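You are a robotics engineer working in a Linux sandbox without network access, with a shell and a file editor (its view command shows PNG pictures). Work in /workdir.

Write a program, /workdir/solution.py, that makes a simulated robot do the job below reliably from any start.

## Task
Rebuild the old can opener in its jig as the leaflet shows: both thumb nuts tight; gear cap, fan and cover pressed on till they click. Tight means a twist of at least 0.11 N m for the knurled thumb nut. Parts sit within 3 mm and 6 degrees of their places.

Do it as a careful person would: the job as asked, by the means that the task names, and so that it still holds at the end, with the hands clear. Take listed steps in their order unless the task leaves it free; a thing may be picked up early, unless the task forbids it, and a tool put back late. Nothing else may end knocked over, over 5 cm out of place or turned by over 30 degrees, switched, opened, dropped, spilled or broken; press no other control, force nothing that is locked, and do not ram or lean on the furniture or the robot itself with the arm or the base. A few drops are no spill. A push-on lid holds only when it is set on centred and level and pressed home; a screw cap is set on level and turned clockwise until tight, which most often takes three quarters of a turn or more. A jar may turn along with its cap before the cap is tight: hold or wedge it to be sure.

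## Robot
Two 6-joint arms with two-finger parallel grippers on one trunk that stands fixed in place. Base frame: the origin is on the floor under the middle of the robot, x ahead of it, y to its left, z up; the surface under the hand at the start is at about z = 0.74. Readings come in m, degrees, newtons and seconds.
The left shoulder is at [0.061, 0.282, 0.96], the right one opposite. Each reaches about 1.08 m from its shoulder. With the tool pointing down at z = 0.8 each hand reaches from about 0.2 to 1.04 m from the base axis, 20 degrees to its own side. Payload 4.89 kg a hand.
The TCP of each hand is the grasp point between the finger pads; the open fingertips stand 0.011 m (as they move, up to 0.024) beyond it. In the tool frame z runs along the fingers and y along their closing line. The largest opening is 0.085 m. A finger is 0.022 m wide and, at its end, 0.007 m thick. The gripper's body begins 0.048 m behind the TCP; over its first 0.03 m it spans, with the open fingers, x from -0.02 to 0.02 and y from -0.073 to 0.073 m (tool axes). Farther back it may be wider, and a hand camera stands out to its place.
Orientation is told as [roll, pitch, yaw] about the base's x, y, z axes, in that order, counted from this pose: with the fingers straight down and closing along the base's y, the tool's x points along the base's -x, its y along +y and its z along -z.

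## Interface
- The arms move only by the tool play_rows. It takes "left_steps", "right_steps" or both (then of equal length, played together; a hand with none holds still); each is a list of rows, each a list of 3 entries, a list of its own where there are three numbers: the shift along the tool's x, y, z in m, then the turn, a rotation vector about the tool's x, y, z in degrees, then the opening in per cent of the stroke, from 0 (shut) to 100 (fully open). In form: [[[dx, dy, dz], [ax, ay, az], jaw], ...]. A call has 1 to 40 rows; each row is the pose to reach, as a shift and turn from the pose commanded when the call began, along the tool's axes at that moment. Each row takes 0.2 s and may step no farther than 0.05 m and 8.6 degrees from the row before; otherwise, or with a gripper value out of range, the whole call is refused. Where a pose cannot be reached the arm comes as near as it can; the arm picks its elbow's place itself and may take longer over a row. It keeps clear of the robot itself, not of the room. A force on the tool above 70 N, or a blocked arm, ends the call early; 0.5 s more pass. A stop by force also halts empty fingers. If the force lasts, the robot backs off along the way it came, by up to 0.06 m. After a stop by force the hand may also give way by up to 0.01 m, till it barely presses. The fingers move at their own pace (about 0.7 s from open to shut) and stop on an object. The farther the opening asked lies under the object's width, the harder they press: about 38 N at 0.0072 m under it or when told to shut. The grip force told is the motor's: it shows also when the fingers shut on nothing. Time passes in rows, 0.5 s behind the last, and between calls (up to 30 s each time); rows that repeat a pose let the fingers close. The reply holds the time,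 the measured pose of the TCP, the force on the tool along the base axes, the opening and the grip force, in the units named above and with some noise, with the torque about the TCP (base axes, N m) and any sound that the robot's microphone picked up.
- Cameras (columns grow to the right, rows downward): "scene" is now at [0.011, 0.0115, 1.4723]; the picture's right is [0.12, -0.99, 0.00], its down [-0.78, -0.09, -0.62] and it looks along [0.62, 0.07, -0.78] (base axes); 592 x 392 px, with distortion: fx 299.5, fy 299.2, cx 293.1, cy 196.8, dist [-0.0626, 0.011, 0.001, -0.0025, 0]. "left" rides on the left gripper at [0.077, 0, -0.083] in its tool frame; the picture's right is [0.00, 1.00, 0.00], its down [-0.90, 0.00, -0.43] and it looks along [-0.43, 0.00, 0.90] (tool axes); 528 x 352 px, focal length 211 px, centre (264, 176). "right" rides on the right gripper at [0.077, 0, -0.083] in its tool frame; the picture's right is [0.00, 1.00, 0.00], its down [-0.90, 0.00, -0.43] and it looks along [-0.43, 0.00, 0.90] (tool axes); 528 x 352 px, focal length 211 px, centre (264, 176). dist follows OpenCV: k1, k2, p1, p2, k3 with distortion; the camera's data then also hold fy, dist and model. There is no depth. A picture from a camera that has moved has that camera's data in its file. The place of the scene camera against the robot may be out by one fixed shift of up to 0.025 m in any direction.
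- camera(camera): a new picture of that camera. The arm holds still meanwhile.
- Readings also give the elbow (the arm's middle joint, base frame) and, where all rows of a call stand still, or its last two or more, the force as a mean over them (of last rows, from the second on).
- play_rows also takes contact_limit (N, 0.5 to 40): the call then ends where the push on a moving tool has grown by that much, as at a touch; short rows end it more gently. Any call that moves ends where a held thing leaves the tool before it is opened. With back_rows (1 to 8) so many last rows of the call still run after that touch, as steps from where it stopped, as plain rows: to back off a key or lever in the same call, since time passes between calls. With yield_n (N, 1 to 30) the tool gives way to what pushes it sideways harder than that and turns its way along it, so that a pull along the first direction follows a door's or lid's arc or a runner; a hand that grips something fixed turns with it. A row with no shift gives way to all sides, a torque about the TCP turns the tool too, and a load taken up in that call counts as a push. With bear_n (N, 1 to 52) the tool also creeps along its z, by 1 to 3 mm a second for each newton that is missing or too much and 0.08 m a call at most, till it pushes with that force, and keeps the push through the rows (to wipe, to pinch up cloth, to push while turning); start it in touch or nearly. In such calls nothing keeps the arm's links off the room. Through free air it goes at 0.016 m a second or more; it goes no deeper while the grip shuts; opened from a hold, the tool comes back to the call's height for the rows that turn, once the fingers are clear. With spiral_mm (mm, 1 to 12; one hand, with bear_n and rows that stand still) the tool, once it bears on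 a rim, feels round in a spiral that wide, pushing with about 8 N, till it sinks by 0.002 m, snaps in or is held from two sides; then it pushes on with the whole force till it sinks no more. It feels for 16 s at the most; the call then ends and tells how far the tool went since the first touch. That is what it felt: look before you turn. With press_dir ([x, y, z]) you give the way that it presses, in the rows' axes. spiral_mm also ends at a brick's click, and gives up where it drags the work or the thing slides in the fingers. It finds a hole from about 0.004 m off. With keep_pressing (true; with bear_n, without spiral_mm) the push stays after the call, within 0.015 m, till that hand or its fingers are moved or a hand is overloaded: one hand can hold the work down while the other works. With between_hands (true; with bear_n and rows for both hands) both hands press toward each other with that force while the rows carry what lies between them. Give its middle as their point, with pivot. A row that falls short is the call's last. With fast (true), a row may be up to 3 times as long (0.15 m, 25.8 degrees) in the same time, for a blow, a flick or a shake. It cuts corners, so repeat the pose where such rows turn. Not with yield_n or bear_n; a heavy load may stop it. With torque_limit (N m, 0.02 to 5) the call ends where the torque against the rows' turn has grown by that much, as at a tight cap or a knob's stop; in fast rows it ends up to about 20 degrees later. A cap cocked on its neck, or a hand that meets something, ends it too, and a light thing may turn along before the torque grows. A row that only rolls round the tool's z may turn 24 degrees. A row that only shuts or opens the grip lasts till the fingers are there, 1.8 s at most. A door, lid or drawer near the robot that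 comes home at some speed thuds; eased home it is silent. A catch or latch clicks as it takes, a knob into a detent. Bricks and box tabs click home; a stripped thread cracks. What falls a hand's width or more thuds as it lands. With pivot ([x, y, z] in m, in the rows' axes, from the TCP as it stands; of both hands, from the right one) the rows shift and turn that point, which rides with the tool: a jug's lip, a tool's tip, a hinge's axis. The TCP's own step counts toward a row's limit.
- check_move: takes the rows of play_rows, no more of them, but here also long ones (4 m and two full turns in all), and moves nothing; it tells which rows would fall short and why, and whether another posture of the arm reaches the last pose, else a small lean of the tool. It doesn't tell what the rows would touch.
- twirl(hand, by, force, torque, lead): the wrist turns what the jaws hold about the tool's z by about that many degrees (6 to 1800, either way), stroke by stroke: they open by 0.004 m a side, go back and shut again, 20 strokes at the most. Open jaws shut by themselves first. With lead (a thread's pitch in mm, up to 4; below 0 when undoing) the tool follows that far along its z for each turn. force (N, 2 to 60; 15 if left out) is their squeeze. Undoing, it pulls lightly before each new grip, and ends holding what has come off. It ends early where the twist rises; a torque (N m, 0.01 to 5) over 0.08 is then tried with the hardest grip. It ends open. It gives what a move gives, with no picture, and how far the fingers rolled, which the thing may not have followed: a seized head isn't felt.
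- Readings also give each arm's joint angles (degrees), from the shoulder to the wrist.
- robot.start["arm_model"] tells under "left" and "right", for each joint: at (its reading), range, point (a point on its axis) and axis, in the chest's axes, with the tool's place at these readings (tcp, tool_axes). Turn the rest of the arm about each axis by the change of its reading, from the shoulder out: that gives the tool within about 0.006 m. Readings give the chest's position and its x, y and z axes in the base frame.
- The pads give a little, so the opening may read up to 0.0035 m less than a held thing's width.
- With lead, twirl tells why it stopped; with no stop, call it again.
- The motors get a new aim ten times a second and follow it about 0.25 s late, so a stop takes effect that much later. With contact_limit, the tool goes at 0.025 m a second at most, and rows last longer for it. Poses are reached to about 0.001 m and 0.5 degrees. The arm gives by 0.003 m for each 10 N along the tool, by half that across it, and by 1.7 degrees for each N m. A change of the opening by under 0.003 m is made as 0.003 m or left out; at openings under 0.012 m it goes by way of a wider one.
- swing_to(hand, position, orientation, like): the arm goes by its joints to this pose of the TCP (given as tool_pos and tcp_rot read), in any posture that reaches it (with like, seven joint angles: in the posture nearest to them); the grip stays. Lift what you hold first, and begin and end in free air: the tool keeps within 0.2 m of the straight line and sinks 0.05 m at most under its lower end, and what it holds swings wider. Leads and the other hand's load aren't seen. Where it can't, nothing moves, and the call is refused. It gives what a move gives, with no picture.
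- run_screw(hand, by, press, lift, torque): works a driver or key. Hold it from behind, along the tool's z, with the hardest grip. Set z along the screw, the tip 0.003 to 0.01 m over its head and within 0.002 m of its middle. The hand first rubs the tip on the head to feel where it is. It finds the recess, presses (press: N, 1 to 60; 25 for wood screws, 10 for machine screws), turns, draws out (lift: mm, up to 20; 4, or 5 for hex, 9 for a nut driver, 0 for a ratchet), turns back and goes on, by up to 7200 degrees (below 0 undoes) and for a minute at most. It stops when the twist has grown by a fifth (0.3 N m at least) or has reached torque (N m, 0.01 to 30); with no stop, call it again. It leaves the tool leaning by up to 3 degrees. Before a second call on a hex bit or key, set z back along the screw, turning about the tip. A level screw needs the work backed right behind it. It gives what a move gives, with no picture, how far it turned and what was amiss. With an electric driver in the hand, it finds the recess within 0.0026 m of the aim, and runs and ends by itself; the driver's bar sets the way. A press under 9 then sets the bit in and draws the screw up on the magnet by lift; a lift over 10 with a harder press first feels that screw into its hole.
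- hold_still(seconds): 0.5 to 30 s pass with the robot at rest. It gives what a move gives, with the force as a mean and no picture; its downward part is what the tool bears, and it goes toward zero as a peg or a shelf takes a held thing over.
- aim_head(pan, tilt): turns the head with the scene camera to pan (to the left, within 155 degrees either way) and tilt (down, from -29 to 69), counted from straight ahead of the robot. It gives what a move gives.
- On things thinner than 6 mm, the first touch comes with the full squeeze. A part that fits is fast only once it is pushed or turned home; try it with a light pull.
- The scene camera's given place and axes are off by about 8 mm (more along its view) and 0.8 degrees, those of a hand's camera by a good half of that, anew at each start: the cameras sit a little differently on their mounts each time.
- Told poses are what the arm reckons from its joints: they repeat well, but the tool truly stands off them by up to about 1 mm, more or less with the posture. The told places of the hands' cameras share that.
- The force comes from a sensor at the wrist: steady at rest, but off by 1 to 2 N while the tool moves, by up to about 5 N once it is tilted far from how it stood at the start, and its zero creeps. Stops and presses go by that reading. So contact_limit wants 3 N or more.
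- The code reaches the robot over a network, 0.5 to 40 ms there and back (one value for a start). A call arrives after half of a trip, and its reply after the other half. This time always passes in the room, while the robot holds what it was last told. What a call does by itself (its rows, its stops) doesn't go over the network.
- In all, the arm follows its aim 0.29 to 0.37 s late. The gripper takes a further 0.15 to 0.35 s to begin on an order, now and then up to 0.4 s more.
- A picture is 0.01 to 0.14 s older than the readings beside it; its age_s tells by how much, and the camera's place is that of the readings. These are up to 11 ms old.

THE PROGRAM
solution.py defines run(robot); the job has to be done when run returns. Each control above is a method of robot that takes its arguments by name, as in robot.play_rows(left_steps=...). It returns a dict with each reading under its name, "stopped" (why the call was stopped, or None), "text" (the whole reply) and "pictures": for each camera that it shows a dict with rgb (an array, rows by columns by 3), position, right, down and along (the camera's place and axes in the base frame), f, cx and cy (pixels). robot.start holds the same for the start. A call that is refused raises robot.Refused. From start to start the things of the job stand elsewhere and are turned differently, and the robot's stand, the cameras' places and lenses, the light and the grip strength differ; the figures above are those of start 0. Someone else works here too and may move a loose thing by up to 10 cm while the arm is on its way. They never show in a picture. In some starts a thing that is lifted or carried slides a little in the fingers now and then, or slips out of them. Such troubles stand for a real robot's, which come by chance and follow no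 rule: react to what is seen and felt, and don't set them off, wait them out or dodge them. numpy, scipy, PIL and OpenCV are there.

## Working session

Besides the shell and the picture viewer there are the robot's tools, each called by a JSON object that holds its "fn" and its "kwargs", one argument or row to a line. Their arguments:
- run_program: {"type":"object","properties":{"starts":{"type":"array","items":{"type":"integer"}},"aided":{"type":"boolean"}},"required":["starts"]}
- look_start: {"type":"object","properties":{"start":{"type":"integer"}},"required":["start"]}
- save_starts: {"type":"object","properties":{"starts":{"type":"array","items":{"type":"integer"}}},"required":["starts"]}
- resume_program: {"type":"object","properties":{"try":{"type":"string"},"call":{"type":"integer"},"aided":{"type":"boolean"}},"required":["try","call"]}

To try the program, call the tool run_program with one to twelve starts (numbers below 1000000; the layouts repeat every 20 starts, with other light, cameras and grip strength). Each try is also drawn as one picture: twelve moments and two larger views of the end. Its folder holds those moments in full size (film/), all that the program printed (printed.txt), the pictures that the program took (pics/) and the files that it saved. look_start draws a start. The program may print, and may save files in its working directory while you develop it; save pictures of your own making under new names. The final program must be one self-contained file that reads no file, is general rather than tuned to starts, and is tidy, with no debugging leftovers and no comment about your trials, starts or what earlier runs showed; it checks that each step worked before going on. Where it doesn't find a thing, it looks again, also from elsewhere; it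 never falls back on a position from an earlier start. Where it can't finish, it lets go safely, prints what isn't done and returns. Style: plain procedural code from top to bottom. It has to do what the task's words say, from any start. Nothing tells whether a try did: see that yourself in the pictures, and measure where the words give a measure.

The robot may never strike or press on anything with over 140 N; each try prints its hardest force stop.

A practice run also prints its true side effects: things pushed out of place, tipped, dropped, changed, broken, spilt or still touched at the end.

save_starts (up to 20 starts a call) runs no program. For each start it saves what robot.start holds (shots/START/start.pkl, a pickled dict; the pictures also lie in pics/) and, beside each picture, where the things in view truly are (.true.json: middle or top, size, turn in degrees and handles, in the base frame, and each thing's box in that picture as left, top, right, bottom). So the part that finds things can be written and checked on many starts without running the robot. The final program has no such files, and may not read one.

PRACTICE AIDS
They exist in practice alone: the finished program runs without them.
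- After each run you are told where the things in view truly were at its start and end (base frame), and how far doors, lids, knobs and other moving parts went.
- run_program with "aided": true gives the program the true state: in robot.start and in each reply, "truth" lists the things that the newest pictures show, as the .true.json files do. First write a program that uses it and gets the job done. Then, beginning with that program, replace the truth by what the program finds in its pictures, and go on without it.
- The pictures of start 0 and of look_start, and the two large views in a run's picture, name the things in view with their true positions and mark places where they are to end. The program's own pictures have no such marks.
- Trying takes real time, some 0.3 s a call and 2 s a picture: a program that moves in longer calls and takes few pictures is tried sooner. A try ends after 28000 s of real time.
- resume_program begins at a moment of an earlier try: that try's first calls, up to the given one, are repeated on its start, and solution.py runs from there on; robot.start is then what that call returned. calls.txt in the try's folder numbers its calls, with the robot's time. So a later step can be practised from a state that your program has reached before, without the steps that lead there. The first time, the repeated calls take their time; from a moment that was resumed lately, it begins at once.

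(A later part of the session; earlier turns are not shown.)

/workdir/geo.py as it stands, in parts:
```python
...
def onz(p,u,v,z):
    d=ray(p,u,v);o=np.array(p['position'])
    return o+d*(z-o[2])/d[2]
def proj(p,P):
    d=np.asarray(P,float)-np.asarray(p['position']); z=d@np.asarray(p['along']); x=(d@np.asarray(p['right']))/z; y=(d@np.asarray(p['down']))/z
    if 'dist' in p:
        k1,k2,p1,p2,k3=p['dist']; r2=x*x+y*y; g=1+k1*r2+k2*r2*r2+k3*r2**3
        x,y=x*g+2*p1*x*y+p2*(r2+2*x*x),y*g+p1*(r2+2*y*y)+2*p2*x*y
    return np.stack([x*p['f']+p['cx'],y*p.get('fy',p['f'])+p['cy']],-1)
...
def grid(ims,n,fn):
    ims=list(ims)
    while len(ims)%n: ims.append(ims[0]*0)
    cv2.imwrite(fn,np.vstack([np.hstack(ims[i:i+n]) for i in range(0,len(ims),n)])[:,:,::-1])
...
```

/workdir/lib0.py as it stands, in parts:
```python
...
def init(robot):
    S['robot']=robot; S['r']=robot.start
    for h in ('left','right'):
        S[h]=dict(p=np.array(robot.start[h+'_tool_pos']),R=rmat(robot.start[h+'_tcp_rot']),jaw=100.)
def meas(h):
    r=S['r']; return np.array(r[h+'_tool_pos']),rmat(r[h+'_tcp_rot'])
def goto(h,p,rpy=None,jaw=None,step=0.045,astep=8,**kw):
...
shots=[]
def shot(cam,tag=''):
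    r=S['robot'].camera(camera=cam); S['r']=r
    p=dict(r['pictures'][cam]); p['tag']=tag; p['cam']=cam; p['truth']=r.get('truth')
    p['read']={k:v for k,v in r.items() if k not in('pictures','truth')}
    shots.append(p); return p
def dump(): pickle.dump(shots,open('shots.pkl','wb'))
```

```bash
cd /workdir; cat > eng.py <<'E'
import math, numpy as np, cv2
from scipy.spatial.transform import Rotation as Rot
from scipy.optimize import least_squares
TABLE=740.
def cyl(r,z0,z1,col,x=0,y=0,bore=0):
    return dict(round=True,x=x,y=y,a=r,b=r,z0=z0,z1=z1,hole=bore,col=col,n=(max(16,int(r*2.5)),max(2,int((z1-z0)/2.5))))
def box(a,b,z0,z1,col,x=0,y=0,wall=0):
    return dict(round=False,x=x,y=y,a=a,b=b,z0=z0,z1=z1,hole=wall,col=col,n=(max(2,min(24,int(a))),max(2,min(24,int(b))),max(2,int((z1-z0)/2.5))))
def frame(p=(0,0,0),rv=(0,0,0)):
    T=np.eye(4);T[:3,:3]=Rot.from_rotvec(rv,degrees=True).as_matrix();T[:3,3]=p;return T
def inv(T): return np.linalg.inv(T)
def move(T,P): return P@T[:3,:3].T+T[:3,3]
def view(p,corr=np.eye(4)):
    T=np.eye(4);T[:3,:3]=Rot.from_matrix(np.stack([p['right'],p['down'],p['along']],1)).as_matrix();T[:3,3]=np.array(p['position'])*1000
    return dict(T=T@corr,told=T,f=p['f'],c=np.array([p['cx']-.5,p['cy']-.5]),rgb=p['rgb'],im=cv2.GaussianBlur(p['rgb'].astype('f4'),(0,0),0.6))
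def pix(v,Pc): return Pc[...,:2]/Pc[...,2:]*v['f']+v['c']
def edges(model,eye):
    P,D,K=[],[],[]
    def add(p,d,k): P.append(p);D.append(np.broadcast_to(d,p.shape));K.append(np.full(len(p),k))
    for i,s in enumerate(model):
        o=np.array([s['x'],s['y'],0.])
        if s['round']:
            t=np.arange(s['n'][0])*2*np.pi/s['n'][0]; u=np.c_[np.cos(t),np.sin(t),0*t]; w=np.c_[-np.sin(t),np.cos(t),0*t]
            add(o+u*s['a']+[0,0,s['z1']],w,i*10)
            if s['z0']<s['z1']: add(o+u*s['a']+[0,0,s['z0']],w,i*10+1)
            if s['hole']: add(o+u*s['hole']+[0,0,s['z1']],w,i*10+2)
            if s['z0']<s['z1']:
                e=eye[:2]-o[:2]; h=math.acos(min(1,s['a']/np.hypot(*e)))
                z=s['z0']+(np.arange(s['n'][1])+.5)/s['n'][1]*(s['z1']-s['z0'])
                for a in (math.atan2(e[1],e[0])+h,math.atan2(e[1],e[0])-h):
                    add(o+np.c_[0*z+s['a']*math.cos(a),0*z+s['a']*math.sin(a),z],[0,0,1.],i*10+3)
        else:
            ta,tb,tz=[(np.arange(n)+.5)/n for n in s['n']]
            rims=[(0,s['z1'],0)]+([(0,s['z0'],1)] if s['z0']<s['z1'] else [])+([(s['hole'],s['z1'],2)] if s['hole'] else [])
            for m,z,k in rims:
                a,b=s['a']-m,s['b']-m
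                for g in (-1,1):
                    add(o+np.c_[(2*ta-1)*a*.92,0*ta+g*b,0*ta+z],[1.,0,0],i*10+k)
                    add(o+np.c_[0*tb+g*a,(2*tb-1)*b*.92,0*tb+z],[0,1.,0],i*10+k)
            if s['z0']<s['z1']:
                for g in (-1,1):
                    for h in (-1,1): add(o+np.c_[0*tz+g*s['a'],0*tz+h*s['b'],s['z0']+tz*(s['z1']-s['z0'])],[0,0,1.],i*10+3)
    return np.vstack(P),np.vstack(D),np.concatenate(K)
def hidden(model,P,eye,shrink=0.12):
    d=eye-P; d[abs(d)<1e-9]=1e-9; out=np.zeros(len(P),bool)
    for s in model:
        if s['z1']-s['z0']<0.3: continue
        q=P-[s['x'],s['y'],0]
        t0,t1=np.sort([(s['z0']+shrink-q[:,2])/d[:,2],(s['z1']-shrink-q[:,2])/d[:,2]],0)
        t0=np.maximum(t0,0); t1=np.minimum(t1,1)
        if s['round']:
            A=(d[:,:2]**2).sum(1);B=(d[:,:2]*q[:,:2]).sum(1);C=(q[:,:2]**2).sum(1)-(s['a']-shrink)**2
            h=np.sqrt(np.maximum(B*B-A*C,0)); t0=np.maximum(t0,(-B-h)/A);t1=np.minimum(t1,(-B+h)/A)
            hit=t1>t0
        else:
            for k,w in enumerate((s['a']-shrink,s['b']-shrink)):
                a,b=np.sort([(-w-q[:,k])/d[:,k],(w-q[:,k])/d[:,k]],0); t0=np.maximum(t0,a);t1=np.minimum(t1,b)
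            hit=t1>t0
            if s['hole']:
                ins=lambda t:(abs(q[:,:2]+d[:,:2]*t[:,None])<[s['a']-s['hole']+shrink,s['b']-s['hole']+shrink]).all(1)
                hit&=~(ins(t0)&ins(t1))
        out|=hit
    return out
FING=np.zeros((352,528),np.uint8)
for sg in (1,-1):
    poly=np.array([(62,212),(62,255),(85,315),(78,328),(0,326),(0,352),(264,352),(264,315),(215,270),(175,255),(115,205)],float)
    cv2.fillPoly(FING,[np.c_[264+sg*poly[:,0],poly[:,1]].astype('i4')],1)
def sample(im,uv):
    sh=uv.shape[:-1]; uv=uv.reshape(sh[0],-1,2).astype('f4')
    return cv2.remap(im,uv[...,0],uv[...,1],cv2.INTER_CUBIC,borderMode=cv2.BORDER_REPLICATE).reshape(*sh,-1)
def match(v,model,T,reach,mask=FING,skip=()):
    M=inv(v['T'])@T; eye=inv(M)[:3,3]
    P,D,K=edges(model,eye)
    Pc=move(M,P); uv=pix(v,Pc); t=pix(v,move(M,P+D*.1))-uv; L=np.linalg.norm(t,axis=1); t/=L[:,None]+1e-9
    ok=(Pc[:,2]>20)&(uv>3).all(1)&(uv<[524,348]).all(1)&~hidden(model,P,eye)&~np.isin(K,skip)&(L*Pc[:,2]/v['f']>0.02)
    ok[ok]&=mask[uv[ok,1].astype(int),uv[ok,0].astype(int)]==0
    idx=np.where(ok)[0]; uv,t=uv[idx],t[idx]; n=np.c_[-t[:,1],t[:,0]]
    if len(idx)==0: return idx,uv,n,np.zeros(0),eye
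    s=np.arange(-reach-1,reach+1.01,.25)
    pr=sum(sample(v['im'],uv[:,None]+n[:,None]*s[:,None]+t[:,None]*k) for k in (-1,0,1))/3
    g=np.linalg.norm(pr[:,4:]-pr[:,:-4],axis=2); s=s[2:-2]
    pk=(g[:,1:-1]>=g[:,:-2])&(g[:,1:-1]>g[:,2:])
    sc=np.sqrt(g[:,1:-1])*pk*np.exp(-.5*(s[1:-1]/(reach*.6))**2)
    j=sc.argmax(1)+1; r=np.arange(len(j)); a,b,c=g[r,j-1],g[r,j],g[r,j+1]
    off=s[j]+.25*np.clip((a-c)/(2*(a-2*b+c)-1e-9),-.5,.5)
    w=np.clip((b-6)/25,0,1)*(sc.max(1)>0)
    return idx,uv+n*off[:,None],n,w,eye
def overlay(v,model,T,k=4,mask=FING,reach=2,box=None,skip=()):
    idx,q,n,w,eye=match(v,model,T,reach,mask,skip)
    P=edges(model,eye)[0][idx]; uv=pix(v,move(inv(v['T'])@T,P))
    im=cv2.resize(v['rgb'],None,fx=k,fy=k,interpolation=cv2.INTER_CUBIC)
    for a,b,ww in zip(uv,q,w):
        cv2.circle(im,tuple(((a+.5)*k*16-8).astype(int)),20,(255,0,255),-1,cv2.LINE_AA,4)
    if box is not None:
        c=(uv.min(0)+uv.max(0))/2*k if len(uv) else np.zeros(2)
        im=cv2.getRectSubPix(im,box,tuple(c))
    return im[::-1,::-1]
def fitdims(views,make,par,free,T,reaches=(3,2,1.5,1.2,1.2),prior=(0.3,0.06),skip=(),posefree=(0,1,5),mask=FING):
    par=dict(par); like=make(par)
    def mk(p):
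        m=make(p)
        for a,b in zip(m,like): a['n']=b['n']
        return m
    dv=np.zeros((len(views),6)); T0=[v['T'].copy() for v in views]
    for reach in reaches:
        M=[match(v,mk(par),T,reach,mask,skip) for v in views]
        nf=len(free); npz=len(posefree)
        def pose(x):
            d=np.zeros(6); d[list(posefree)]=x[nf:nf+npz]; return T@frame(d[:3],d[3:])
        def res1(k,m,TT,d):
            idx,q,n,w,eye=M[k]
            uv=pix(views[k],move(inv(T0[k]@frame(d[:3],d[3:]))@TT,edges(m,eye)[0][idx]))
            return ((uv-q)*n).sum(1)
        x=np.r_[[par[k] for k in free],np.zeros(npz)]; x0=x.copy()
        for it in range(3):
            m=mk({**par,**dict(zip(free,x))}); TT=pose(x)
            pert=[(mk({**par,**dict(zip(free,x+1e-3*e))}),pose(x+1e-3*e)) for e in np.eye(len(x))]
            N=len(x)+dv.size; H=np.zeros((N,N)); g=np.zeros(N); allr=[]
            for k in range(len(views)):
                r=res1(k,m,TT,dv[k]); w=M[k][3]/(1+(r/(0.3*reach))**2)/0.6**2; allr.append(r[M[k][3]>.3])
                J=np.zeros((len(r),N))
                for i,(a,b) in enumerate(pert): J[:,i]=(res1(k,a,b,dv[k])-r)*1e3
                for i,e in enumerate(np.eye(6)): J[:,len(x)+6*k+i]=(res1(k,m,TT,dv[k]+e*1e-3)-r)*1e3
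                H+=J.T@(J*w[:,None]); g+=J.T@(w*r)
            pw=np.r_[np.full(len(x),1/3**2),np.tile([prior[0]**-2]*3+[prior[1]**-2]*3,len(views))]
            H+=np.diag(pw); g+=pw*np.r_[x-x0,dv.ravel()]
            st=-np.linalg.solve(H,g); x=x+st[:len(x)]; dv=dv+st[len(x):].reshape(-1,6)
        par.update(zip(free,x)); T=pose(x)
        for v,t,d in zip(views,T0,dv): v['T']=t@frame(d[:3],d[3:])
    sd=np.sqrt(np.diag(np.linalg.inv(H)))
    print('median res',np.median(abs(np.concatenate(allr))).round(3),' '.join(f'{k}={par[k]:.2f}'+('?' if s>.3 else '') for k,s in zip(free,sd)))
    return par,T,dv
E
cat > fitbase.py <<'E'
from eng import *
import pickle
from geo import grid
S=pickle.load(open('runs/004_start0/shots.pkl','rb')); x=np.load('cal0.npy')
corr=frame(x[3:6]*1000,np.degrees(x[:3]))
V=[view(p,corr) for p in S if p['tag']=='base']
par=dict(fl=16,yA=72.5,yB=32.5,rA=9,hA=6.3,zA=24,rB=6,hB=3.3,zB=31,xs=30,rc=6,zc=31,rs=2.5,zs=95,ry=-38.5,rb=2.5,ra=16,rz=55,sy=-69.5,sa=17.5,sb=8.5,sz=24,sw=3,wy=-96.5,wa=41.5,wb=13.5,wz=26.5,ww=3,la=50,lb=109,lz=37,lw=1.5,oa=54,ob=113,oz=31)
def make(p):
    c='cream';fl=p['fl']
    return [cyl(p['rA'],fl,p['zA'],c,0,p['yA'],p['hA']),cyl(p['rA'],fl,p['zA'],c,0,0,p['hA']),cyl(p['rB'],fl,p['zB'],c,0,p['yB'],p['hB'])]+\
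    [cyl(p['rc'],fl,p['zc'],c,g*p['xs']) for g in (1,-1)]+[cyl(p['rs'],p['zc'],p['zs'],c,g*p['xs']) for g in (1,-1)]+\
    [box(p['ra'],p['rb'],fl,p['rz'],c,0,p['ry']),box(p['sa'],p['sb'],fl,p['sz'],c,0,p['sy'],p['sw']),box(p['wa'],p['wb'],fl,p['wz'],c,0,p['wy'],p['ww']),box(p['la'],p['lb'],fl,p['lz'],c,0,0,p['lw'])]
free=[k for k in par if k[0]!='o']
par,T,dv=fitdims(V,make,par,free,frame((610.2,0.2,740)),skip=(101,103),reaches=(3,2,2,1.5,1.2,1.2,1.2))
print(T.round(4)); print(dv.round(2))
grid([overlay(V[i],make(par),T,4,box=(1500,700)) for i in (4,9)],1,'v/b.png')
E
time python3 fitbase.py
```

```text
median res 0.176 fl=16.70 yA=72.06 yB=33.02 rA=10.75 hA=6.33 zA=23.80 rB=6.79 hB=3.27 zB=31.28 xs=29.97 rc=6.50 zc=34.40 rs=2.39 zs=95.42 ry=-38.94 rb=2.85 ra=15.92 rz=54.39 sy=-69.96 sa=17.62 sb=8.63 sz=24.22 sw=2.86 wy=-96.80 wa=41.62 wb=13.53 wz=26.29 ww=2.80 la=49.66 lb=111.43 lz=36.46 lw=0.01
[[ 1.000000e+00  1.000000e-04  0.000000e+00  6.099091e+02]
 [-1.000000e-04  1.000000e+00  0.000000e+00  2.934000e-01]
 [ 0.000000e+00  0.000000e+00  1.000000e+00  7.400000e+02]
 [ 0.000000e+00  0.000000e+00  0.000000e+00  1.000000e+00]]
[[-0.03  0.04 -0.25  0.03  0.04  0.04]
 [ 0.01  0.17 -0.28  0.01  0.05  0.08]
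 [ 0.18  0.08 -0.32 -0.04  0.07  0.01]
 [-0.07 -0.05  0.35  0.03  0.05  0.04]
 [-0.1  -0.13  0.1   0.    0.07  0.07]
 [ 0.07 -0.05  0.07 -0.01  0.05  0.05]
 [-0.04 -0.05  0.12 -0.01  0.07  0.03]
 [-0.    0.15 -0.04 -0.02  0.07  0.05]
 [-0.01 -0.18  0.12  0.02  0.04  0.01]
 [-0.35 -0.28 -0.21  0.03  0.05 -0.03]
 [-0.09  0.21 -0.07 -0.03 -0.01  0.04]
 [-0.07  0.31  0.43  0.08  0.01 -0.04]
 [-0.13  0.17 -0.26  0.   -0.   -0.02]]
real	0m22.123s
user	0m42.486s
sys	0m0.224s
```

View /workdir/v/b.png

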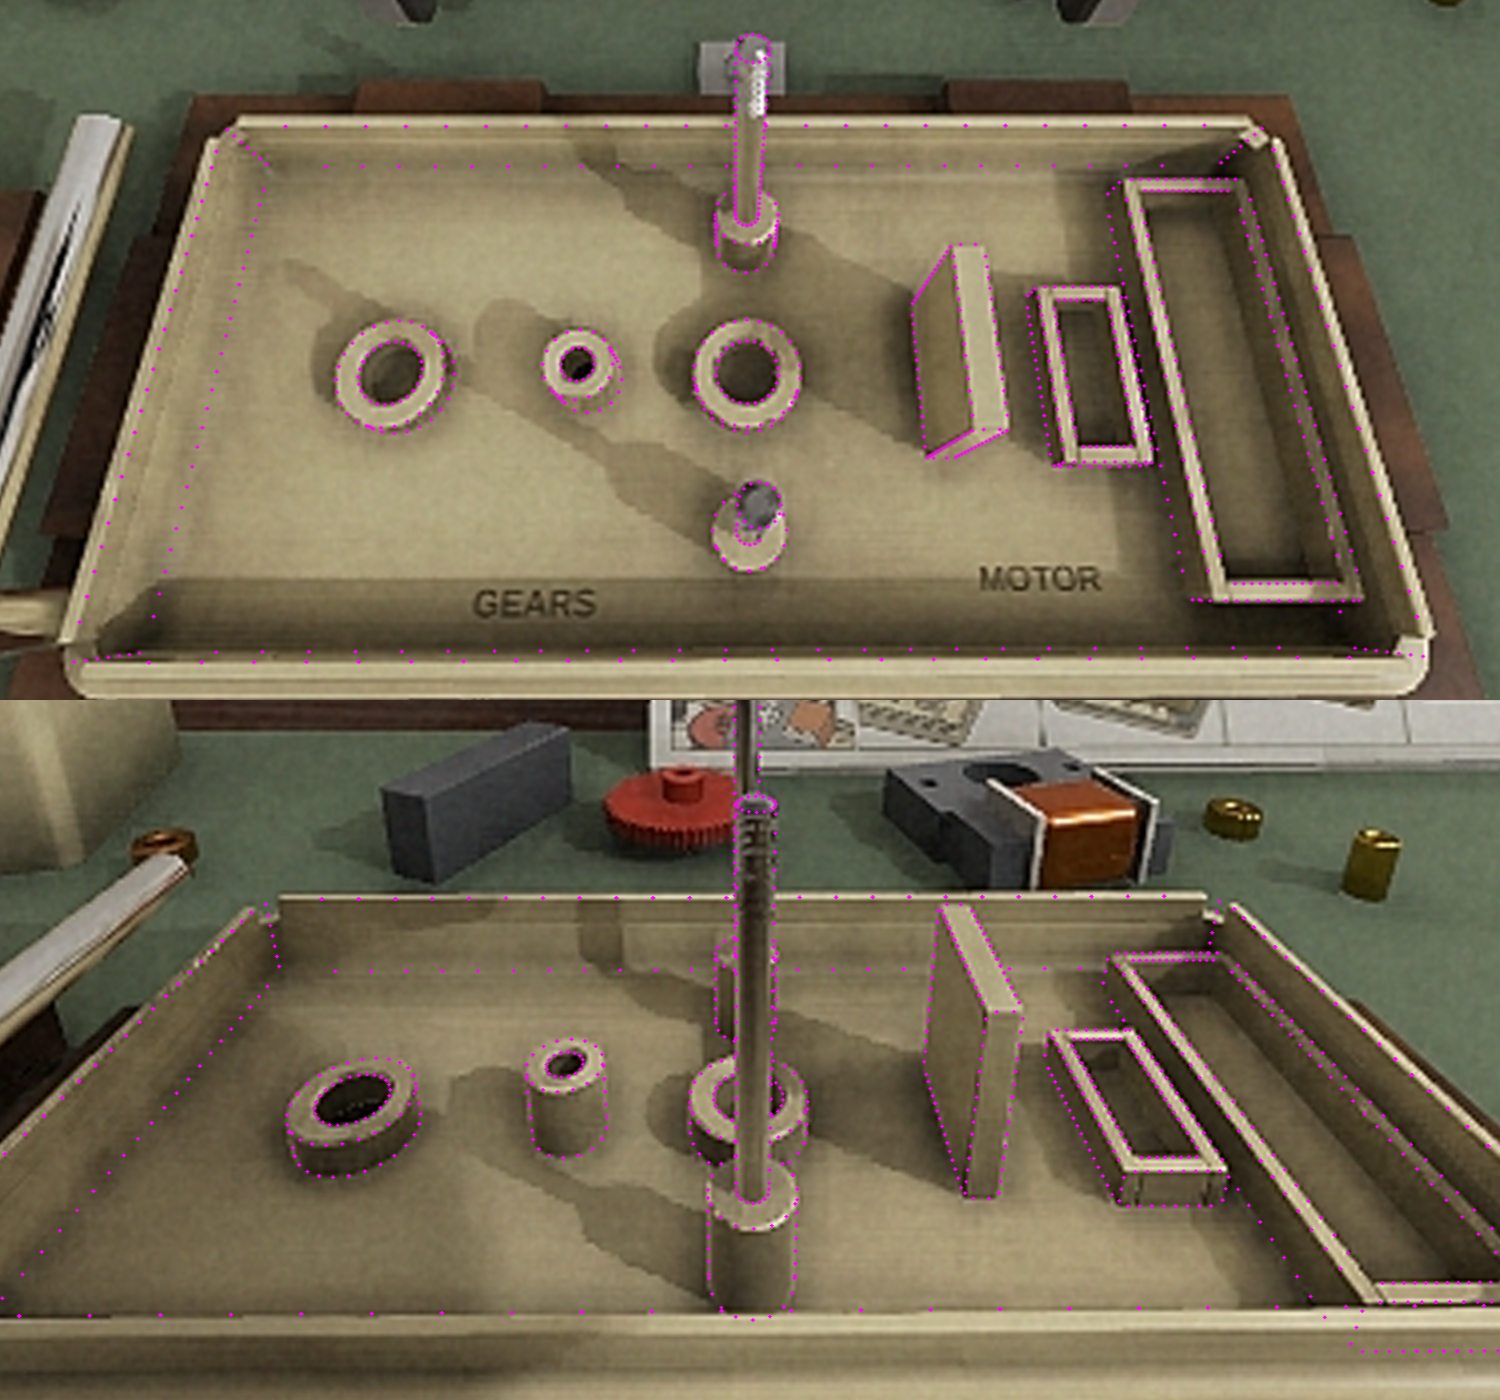

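```bash
cd /workdir; export OMP_NUM_THREADS=1 OPENBLAS_NUM_THREADS=1; cat > fitparts.py <<'E'
from eng import *
import pickle,sys
from geo import grid
import fitb
S=pickle.load(open('runs/004_start0/shots.pkl','rb')); x=np.load('cal0.npy')
corr=frame(x[3:6]*1000,np.degrees(x[:3]))@frame((0,0,0),(0.01,0.055,0.04))
c='c'
def views(P,dmax,cams=('right',),n=8):
    out=[]
    for p in S:
        if p['cam'] not in cams: continue
        v=view(p,corr if p['cam']=='right' else CL); q=move(inv(v['T']),np.array(P,float)); uv=pix(v,q)
        if q[2]>20 and np.linalg.norm(q)<dmax and (uv>20).all() and (uv<[508,330]).all() and not FING[int(uv[1]),int(uv[0])]: out.append((np.linalg.norm(q),v))
    out.sort(key=lambda a:a[0]); return [v for d,v in out[:n]]
CL=np.eye(4)
J={
'bush':((531,192,0),dict(r=9,z1=7,rs=5.7,h=4.3,z2=15),lambda p:[cyl(p['r'],p['z1'],p['z2'],c,bore=p['h']),cyl(p['rs'],0,p['z1'],c)]),
'idler':((764,20,0),dict(r=26,z1=10,z2=16,rh=6,h=3.3,z3=26),lambda p:[cyl(p['r'],p['z1'],p['z2'],c),cyl(p['rh'],p['z2'],p['z3'],c,bore=p['h']),cyl(9,0,p['z1'],c)]),
'rotor':((501,-59,0),dict(r=13,z1=37,z2=57,rs=4,z3=84,rp=7,z0=17),lambda p:[cyl(p['r'],p['z1'],p['z2'],c),cyl(p['rs'],p['z2'],p['z3'],c),cyl(p['rp'],p['z0'],p['z1'],c),cyl(p['rs'],0,p['z0'],c)]),
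'spacer':((723,-199,0),dict(r=6,h=3,z=20),lambda p:[cyl(p['r'],0,p['z'],c,bore=p['h'])]),
'nut':((585,-221,0),dict(r=9,h=3,z=10),lambda p:[cyl(p['r'],0,p['z'],c,bore=p['h'])]),
'fan':((513,-266,0),dict(r=19,z1=2,rh=7,z=12),lambda p:[cyl(p['r'],0,p['z1'],c),cyl(p['rh'],p['z1'],p['z'],c)]),
'switch':((534,-196,165),dict(a=5,b=14,z=20,ba=2,bb=3,bz=23,by=0),lambda p:[box(p['a'],p['b'],0,p['z'],c),box(p['ba'],p['bb'],p['z'],p['bz'],c,0,p['by'])]),
'weight':((767,91,-115),dict(a=10,b=38,z=32),lambda p:[box(p['a'],p['b'],0,p['z'],c)]),
'bridge':((683,-386,166),dict(a=9,b=38,z=8,h=3,hc=4.3,y=30),lambda p:[box(p['a'],p['b'],0,p['z'],c),cyl(p['hc'],p['z'],p['z'],c),cyl(p['h'],p['z'],p['z'],c,0,p['y']),cyl(p['h'],p['z'],p['z'],c,0,-p['y'])]),
'stator':((776,-97.5,-165),dict(a=19,x=0,b=38,z=24,h=3,hc=14,y=30,cx=37,ca=16,cb=18,cz=28,fb=22,fz=29.5,fa=17.5,lx=35,la=15,lb=33,lz=22),lambda p:[box(p['a'],p['b'],0,p['z'],c,p['x']),cyl(p['hc'],p['z'],p['z'],c),cyl(p['h'],p['z'],p['z'],c,0,p['y']),cyl(p['h'],p['z'],p['z'],c,0,-p['y']),box(p['ca'],p['cb'],0,p['cz'],c,p['cx']),box(p['fa'],1,0,p['fz'],c,p['cx'],p['fb']),box(p['fa'],1,0,p['fz'],c,p['cx'],-p['fb']),box(p['la'],p['lb'],0,p['lz'],c,p['lx'])]),
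}
ims=[]
for k,((x,y,a),par,make) in J.items():
    if sys.argv[1:] and k not in sys.argv: continue
    V=views((x,y,750),330); print(k,len(V),end=' ')
    par,T,dv=fitdims(V,make,par,list(par),frame((x,y,740),(0,0,a)),reaches=(4,3,2,2,1.5,1.5),prior=(0.25,0.04),posefree=(0,1,5) if a else (0,1))
    print('   ',T[:2,3].round(1),np.degrees(np.arctan2(T[1,0],T[0,0])).round(1))
    kk=3 if k in('stator','rotor','bridge','weight') else 5
    ims+=[overlay(V[i],make(par),T,kk,box=(360,360)) for i in (0,min(3,len(V)-1))]
grid(ims,5,'v/b.png')
E
echo > fitb.py; time python3 fitparts.py
```

```text
bush 4 median res 0.22 r=8.89 z1=7.27? rs=5.53 h=4.28 z2=14.10
    [530.5 192.8] 0.0
idler 8 median res 0.219 r=27.43 z1=12.13 z2=17.16 rh=7.28 h=3.20 z3=26.03
    [763.6  20.3] 0.0
rotor 8 median res 0.244 r=12.82 z1=38.84 z2=56.40 rs=3.90 z3=83.09 rp=6.71 z0=18.62
    [500.6 -58.6] 0.0
spacer 8 median res 0.229 r=5.78 h=2.76 z=19.18
    [ 723.1 -198.7] 0.0
nut 8 median res 0.302 r=8.52 h=2.88 z=9.51
    [ 584.8 -220.7] 0.0
fan 7 median res 0.352 r=19.00 z1=0.99 rh=6.91 z=11.44
    [ 512.5 -266.4] 0.0
switch 8 median res 0.166 a=4.84 b=13.75 z=19.35 ba=1.88 bb=2.91 bz=22.51 by=0.04
    [ 534.4 -195.1] 165.0
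weight 8 median res 0.142 a=9.75 b=37.65 z=30.73
    [767.7  91.7] -115.6
bridge 3 median res 0.091 a=9.00 b=38.05 z=7.64 h=3.07 hc=4.52 y=30.18
    [ 683.1 -385.7] 165.9
stator 7 median res 0.193 a=19.44 x=0.53 b=37.93 z=19.98 h=3.03 hc=13.91 y=30.05 cx=38.16 ca=15.09 cb=19.03 cz=29.49 fb=20.58 fz=29.31 fa=15.58 lx=34.88 la=15.06 lb=33.97 lz=19.82
    [776.1 -96.8] -164.9
real	0m9.745s
user	0m9.639s
sys	0m0.131s
```

View /workdir/v/b.png

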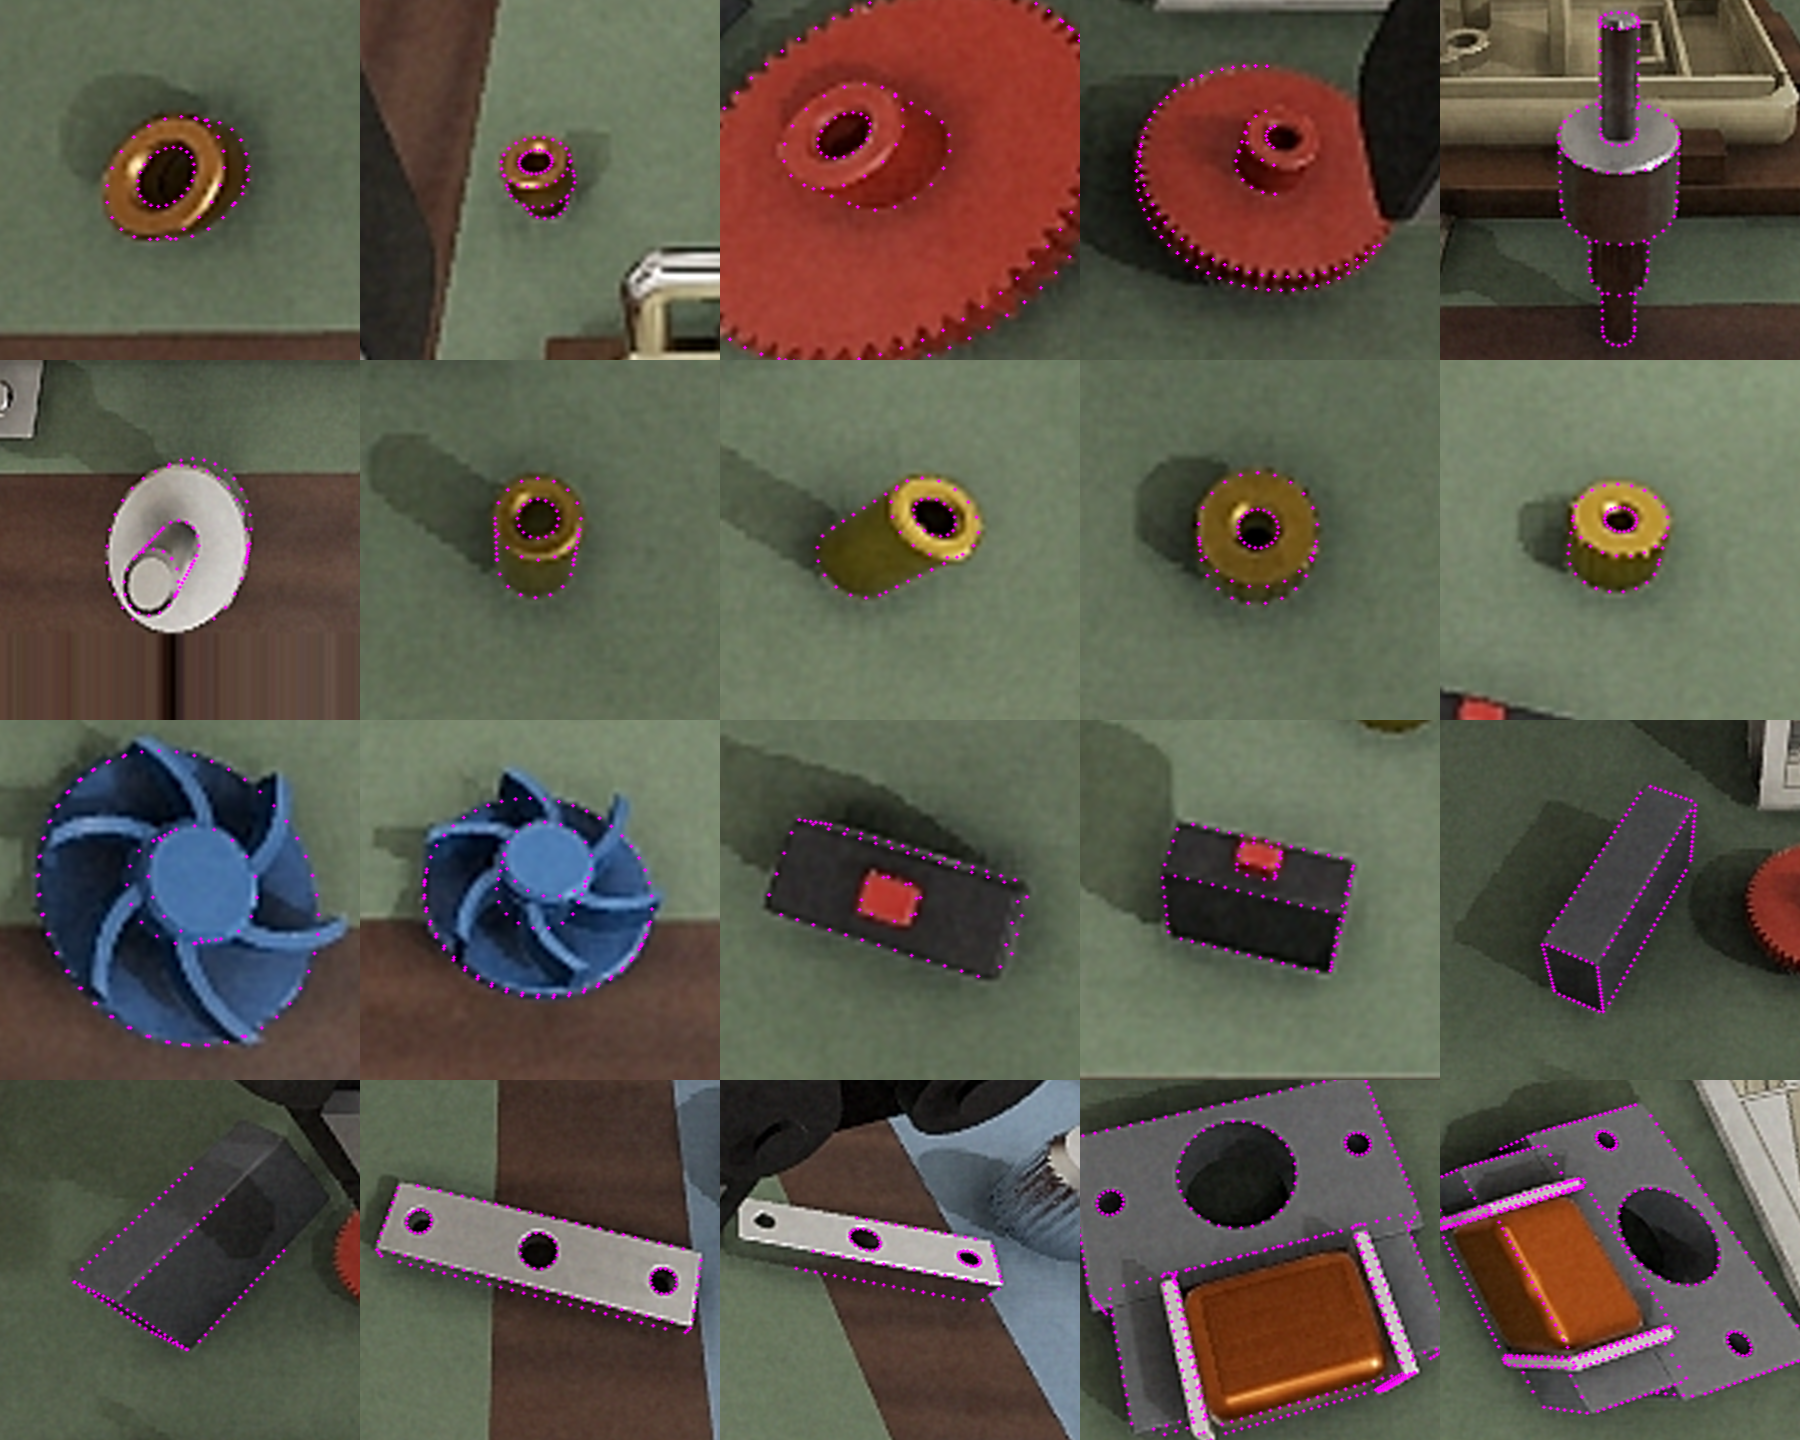

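```bash
cd /workdir
python3 - <<'E'
from geo import *
ims=[]
for s in range(20):
    p=pickle.load(open(f'shots/{s}/start.pkl','rb'))['pictures']['scene']
    X,Y=np.meshgrid(np.arange(1.15,0.2,-0.004),np.arange(0.85,-0.65,-0.004),indexing='ij')
    uv=proj(p,np.stack([X,Y,0*X+0.74],-1)).astype('f4')
    im=cv2.remap(p['rgb'],uv[...,0],uv[...,1],cv2.INTER_LINEAR)
    im=(255*(im/255.)**0.75).astype('u1')
    for y in (0,0.6): im[:,int((0.85-y)/0.004)]=(255,255,0)
    im[int((1.15-0.6)/0.004)]=(255,255,0)
    cv2.putText(im,str(s),(5,25),0,.8,(255,0,0),2); ims.append(im)
grid(ims,5,'v/b.png')
E
```

```text
(no output)
```

View /workdir/v/b.png

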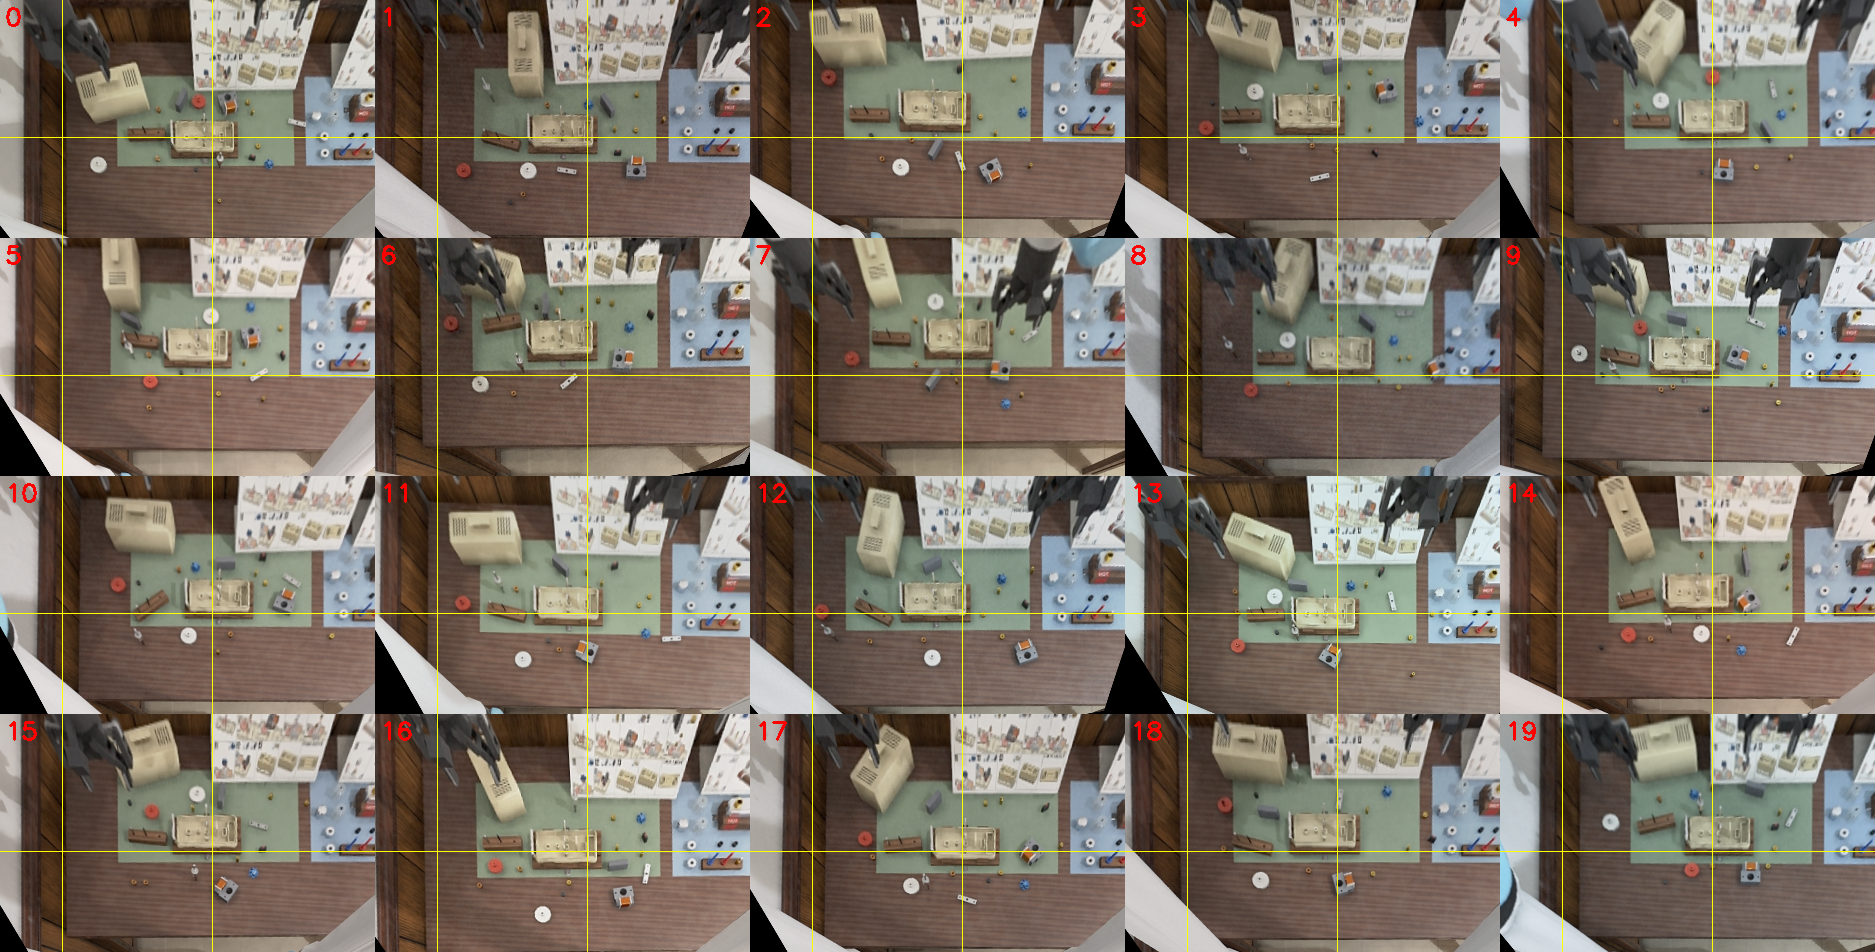

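```bash
cd /workdir; cat lib0.py > solution.py; cat >> solution.py <<'E'
def rel(h,d,a=(0,0,0),n=1,jaw=100,**kw):
    p,R=meas(h); d=R.T@np.array(d,float); a=R.T@np.array(a,float)
    r=S['robot'].play_rows(**{h+'_steps':[[list(map(float,d*k/n)),list(map(float,a*k/n)),jaw] for k in range(1,n+1)]},**kw); S['r']=r
    return r
def run(robot):
    init(robot)
    h='right'
    goto(h,[0.55,-0.2,1.0])
    for tgt in ([0.61,0.0,0.9],[0.5,-0.15,0.85],[0.7,-0.2,0.83]):
        tgt=np.array(tgt)
        def err(t):
            p,R=meas(h); print(t,S['r']['clock'],((p-tgt)*1000).round(1),S['r'][h+'_tcp_rot'],S['r'][h+'_ft_force'],S['r']['stopped'])
        rel(h,tgt-meas(h)[0],n=6); err('arrive')
        for k in range(2):
            S['r']=robot.hold_still(seconds=0.5); err('hold')
        for k in range(4):
            rel(h,tgt-meas(h)[0],-np.array(S['r'][h+'_tcp_rot'])); err('corr')
        for k in range(4):
            tgt=tgt-[0,0,0.008]; rel(h,[0,0,-0.008],n=2); err('down')
        for k in range(4):
            tgt=tgt+[0,0.0002,0]; rel(h,[0,0.0002,0]); err('side')
        for k in range(4):
            tgt=tgt-[0,0.0002,0]; rel(h,[0,-0.0002,0]); err('side')
        rel(h,[0,0,0.08],n=3)
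    rel(h,np.array([0.75,-0.15,0.95])-meas(h)[0],(0,-45,0),n=7)
    for j in (100,70,45,25,12,0):
        r=rel(h,(0,0,0),jaw=j); print(j,r['clock'],r[h+'_width'],r[h+'_grip_force']); shot(h,'jaw')
    print(r['text'])
    r=robot.check_move(right_steps=[[[0,0,0.5],[0,0,0],100]]); print(r)
    dump()
E
```

```text
(no output)
```

{"fn": "run_program", "kwargs": {
  "starts": [0]
}}

```text
start 0: the program crashed; ended at 66 s after 64 calls; force stops 0; side effects: none; picture: runs/005_start0/film.png
truly, at the start (base frame, m): bronze bush middle [0.531, 0.192, 0.747], turned -29.0 degrees; bronze bush middle [0.734, 0.186, 0.747], turned -144.0 degrees; thick drive shaft middle [0.629, 0.287, 0.766], turned -89.0 degrees; thin idler pin middle [0.63, 0.239, 0.767], turned -89.0 degrees; large drive gear middle [0.51, 0.435, 0.749], turned -142.0 degrees; red idler gear middle [0.764, 0.02, 0.753], turned -6.0 degrees; motor rotor middle [0.501, -0.059, 0.782], turned -151.0 degrees; brass spacer middle [0.355, -0.057, 0.75], turned -99.0 degrees; brass spacer middle [0.723, -0.199, 0.75], turned 170.0 degrees; motor stator middle [0.759, -0.102, 0.755], turned -165.0 degrees; bearing bridge middle [0.683, -0.386, 0.744], turned 166.0 degrees; micro switch block middle [0.534, -0.196, 0.751], turned 165.0 degrees; iron foot weight middle [0.767, 0.091, 0.756], turned -115.0 degrees; gear retaining cap middle [0.489, 0.036, 0.745], turned 119.0 degrees; knurled thumb nut middle [0.768, -0.182, 0.745], turned 112.0 degrees; knurled thumb nut middle [0.585, -0.221, 0.745], turned -119.0 degrees
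truly, at the end (base frame, m): bronze bush middle [0.531, 0.192, 0.747], turned -29.0 degrees; bronze bush middle [0.734, 0.186, 0.747], turned -144.0 degrees; thick drive shaft middle [0.629, 0.287, 0.766], turned -89.0 degrees; thin idler pin middle [0.63, 0.239, 0.767], turned -89.0 degrees; large drive gear middle [0.51, 0.435, 0.749], turned -142.0 degrees; red idler gear middle [0.764, 0.02, 0.753], turned -6.0 degrees; motor rotor middle [0.501, -0.059, 0.782], turned -151.0 degrees; brass spacer middle [0.355, -0.057, 0.75], turned -99.0 degrees; brass spacer middle [0.723, -0.199, 0.75], turned 170.0 degrees; motor stator middle [0.759, -0.102, 0.755], turned -165.0 degrees; bearing bridge middle [0.683, -0.386, 0.744], turned 166.0 degrees; micro switch block middle [0.534, -0.196, 0.751], turned 165.0 degrees; iron foot weight middle [0.767, 0.091, 0.756], turned -115.0 degrees; gear retaining cap middle [0.489, 0.036, 0.745], turned 119.0 degrees; knurled thumb nut middle [0.768, -0.182, 0.745], turned 112.0 degrees; knurled thumb nut middle [0.585, -0.221, 0.745], turned -119.0 degrees
0.1, -0.2, 0.1] None
side 35.0 [-0.9  0.  -0.5] [0.0, 0.0, 0.0] [-0.3, 0.1, 0.2] None
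side 35.9 [-0.9 -0.2 -0.5] [0.0, 0.0, 0.0] [0.0, -0.1, 0.2] None
side 36.8 [-0.9 -0.4 -0.5] [0.0, 0.0, 0.0] [-0.2, -0.2, 0.1] None
side 37.7 [-0.9 -0.6 -0.5] [0.0, 0.0, 0.0] [-0.2, 0.1, 0.0] None
side 38.6 [-0.9 -0.4 -0.5] [0.0, 0.0, 0.0] [-0.2, 0.1, 0.4] None
side 39.5 [-0.9 -0.2 -0.5] [0.0, 0.0, 0.0] [-0.2, 0.0, 0.0] None
side 40.5 [-0.9  0.  -0.5] [0.0, 0.0, 0.0] [-0.4, 0.1, 0.3] None
side 41.4 [-0.9  0.2 -0.5] [0.0, 0.0, 0.0] [-0.5, 0.0, -0.3] None
arrive 44.6 [-0.4 -0.1 -1.3] [0.0, 0.2, 0.0] [-0.4, 0.5, -0.5] None
hold 45.6 [-0.7  0.  -1. ] [0.0, 0.0, 0.0] [-0.7, 0.7, -0.7] None
hold 46.6 [-0.7  0.  -1.1] [0.0, 0.0, 0.0] [-0.5, 0.8, -0.6] None
corr 47.5 [ 0.4  0.1 -0.2] [0.0, 0.0, 0.0] [-0.7, 0.1, -0.7] None
corr 48.5 [0.3 0.1 1. ] [0.0, 0.0, 0.0] [-0.7, 0.3, -0.9] None
corr 49.4 [ 0.3  0.2 -0.1] [0.0, 0.0, 0.0] [-0.2, 0.4, -0.6] None
corr 50.3 [-0.6  0.   0. ] [0.0, 0.0, 0.0] [-0.1, 0.5, -0.2] None
down 51.4 [-0.6 -0.5  0. ] [0.0, 0.0, 0.0] [-0.3, 0.2, 0.3] None
down 52.5 [-0.2 -0.4 -0.1] [0.0, 0.0, 0.0] [-0.1, 0.2, -0.2] None
down 53.6 [-0.5 -0.4 -0.1] [0.0, 0.0, 0.0] [-0.5, 0.1, -0.1] None
down 54.7 [-0.2 -0.4 -0.5] [0.0, 0.0, 0.0] [-0.1, -0.2, 0.0] None
side 55.6 [-0.4 -0.6 -0.7] [0.0, 0.0, 0.0] [-0.3, -0.2, 0.0] None
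side 56.5 [-0.4 -0.8 -0.7] [0.0, 0.0, 0.0] [0.0, -0.1, 0.2] None
side 57.4 [-0.3 -1.  -0.7] [0.0, 0.0, 0.0] [-0.2, 0.0, 0.2] None
side 58.3 [-0.4 -0.3 -0.5] [0.0, 0.0, 0.0] [-0.2, -0.2, 0.0] None
side 59.2 [-0.3 -0.3 -0.4] [0.0, 0.0, 0.0] [0.0, -0.3, 0.0] None
side 60.1 [-0.4 -0.1 -0.4] [0.0, 0.0, 0.0] [-0.1, -0.2, -0.3] None
side 61.0 [-0.3  0.1 -0.4] [0.0, 0.0, 0.0] [-0.1, -0.3, 0.0] None
side 62.0 [-0.2 -0.8 -0.5] [0.0, 0.0, 0.0] [0.1, 0.2, 0.1] None
100 66.3 0.0853 0.1
Traceback (most recent call last):
  File "solution.py", line 58, in run
    r=rel(h,(0,0,0),jaw=j); print(j,r['clock'],r[h+'_width'],r[h+'_grip_force']); shot(h,'jaw')
  File "solution.py", line 33, in rel
    p,R=meas(h); d=R.T@np.array(d,float); a=R.T@np.array(a,float)
        ~~~~^^^
  File "solution.py", line 11, in meas
    r=S['r']; return np.array(r[h+'_tool_pos']),rmat(r[h+'_tcp_rot'])
                              ~^^^^^^^^^^^^^^^
KeyError: 'right_tool_pos'
```

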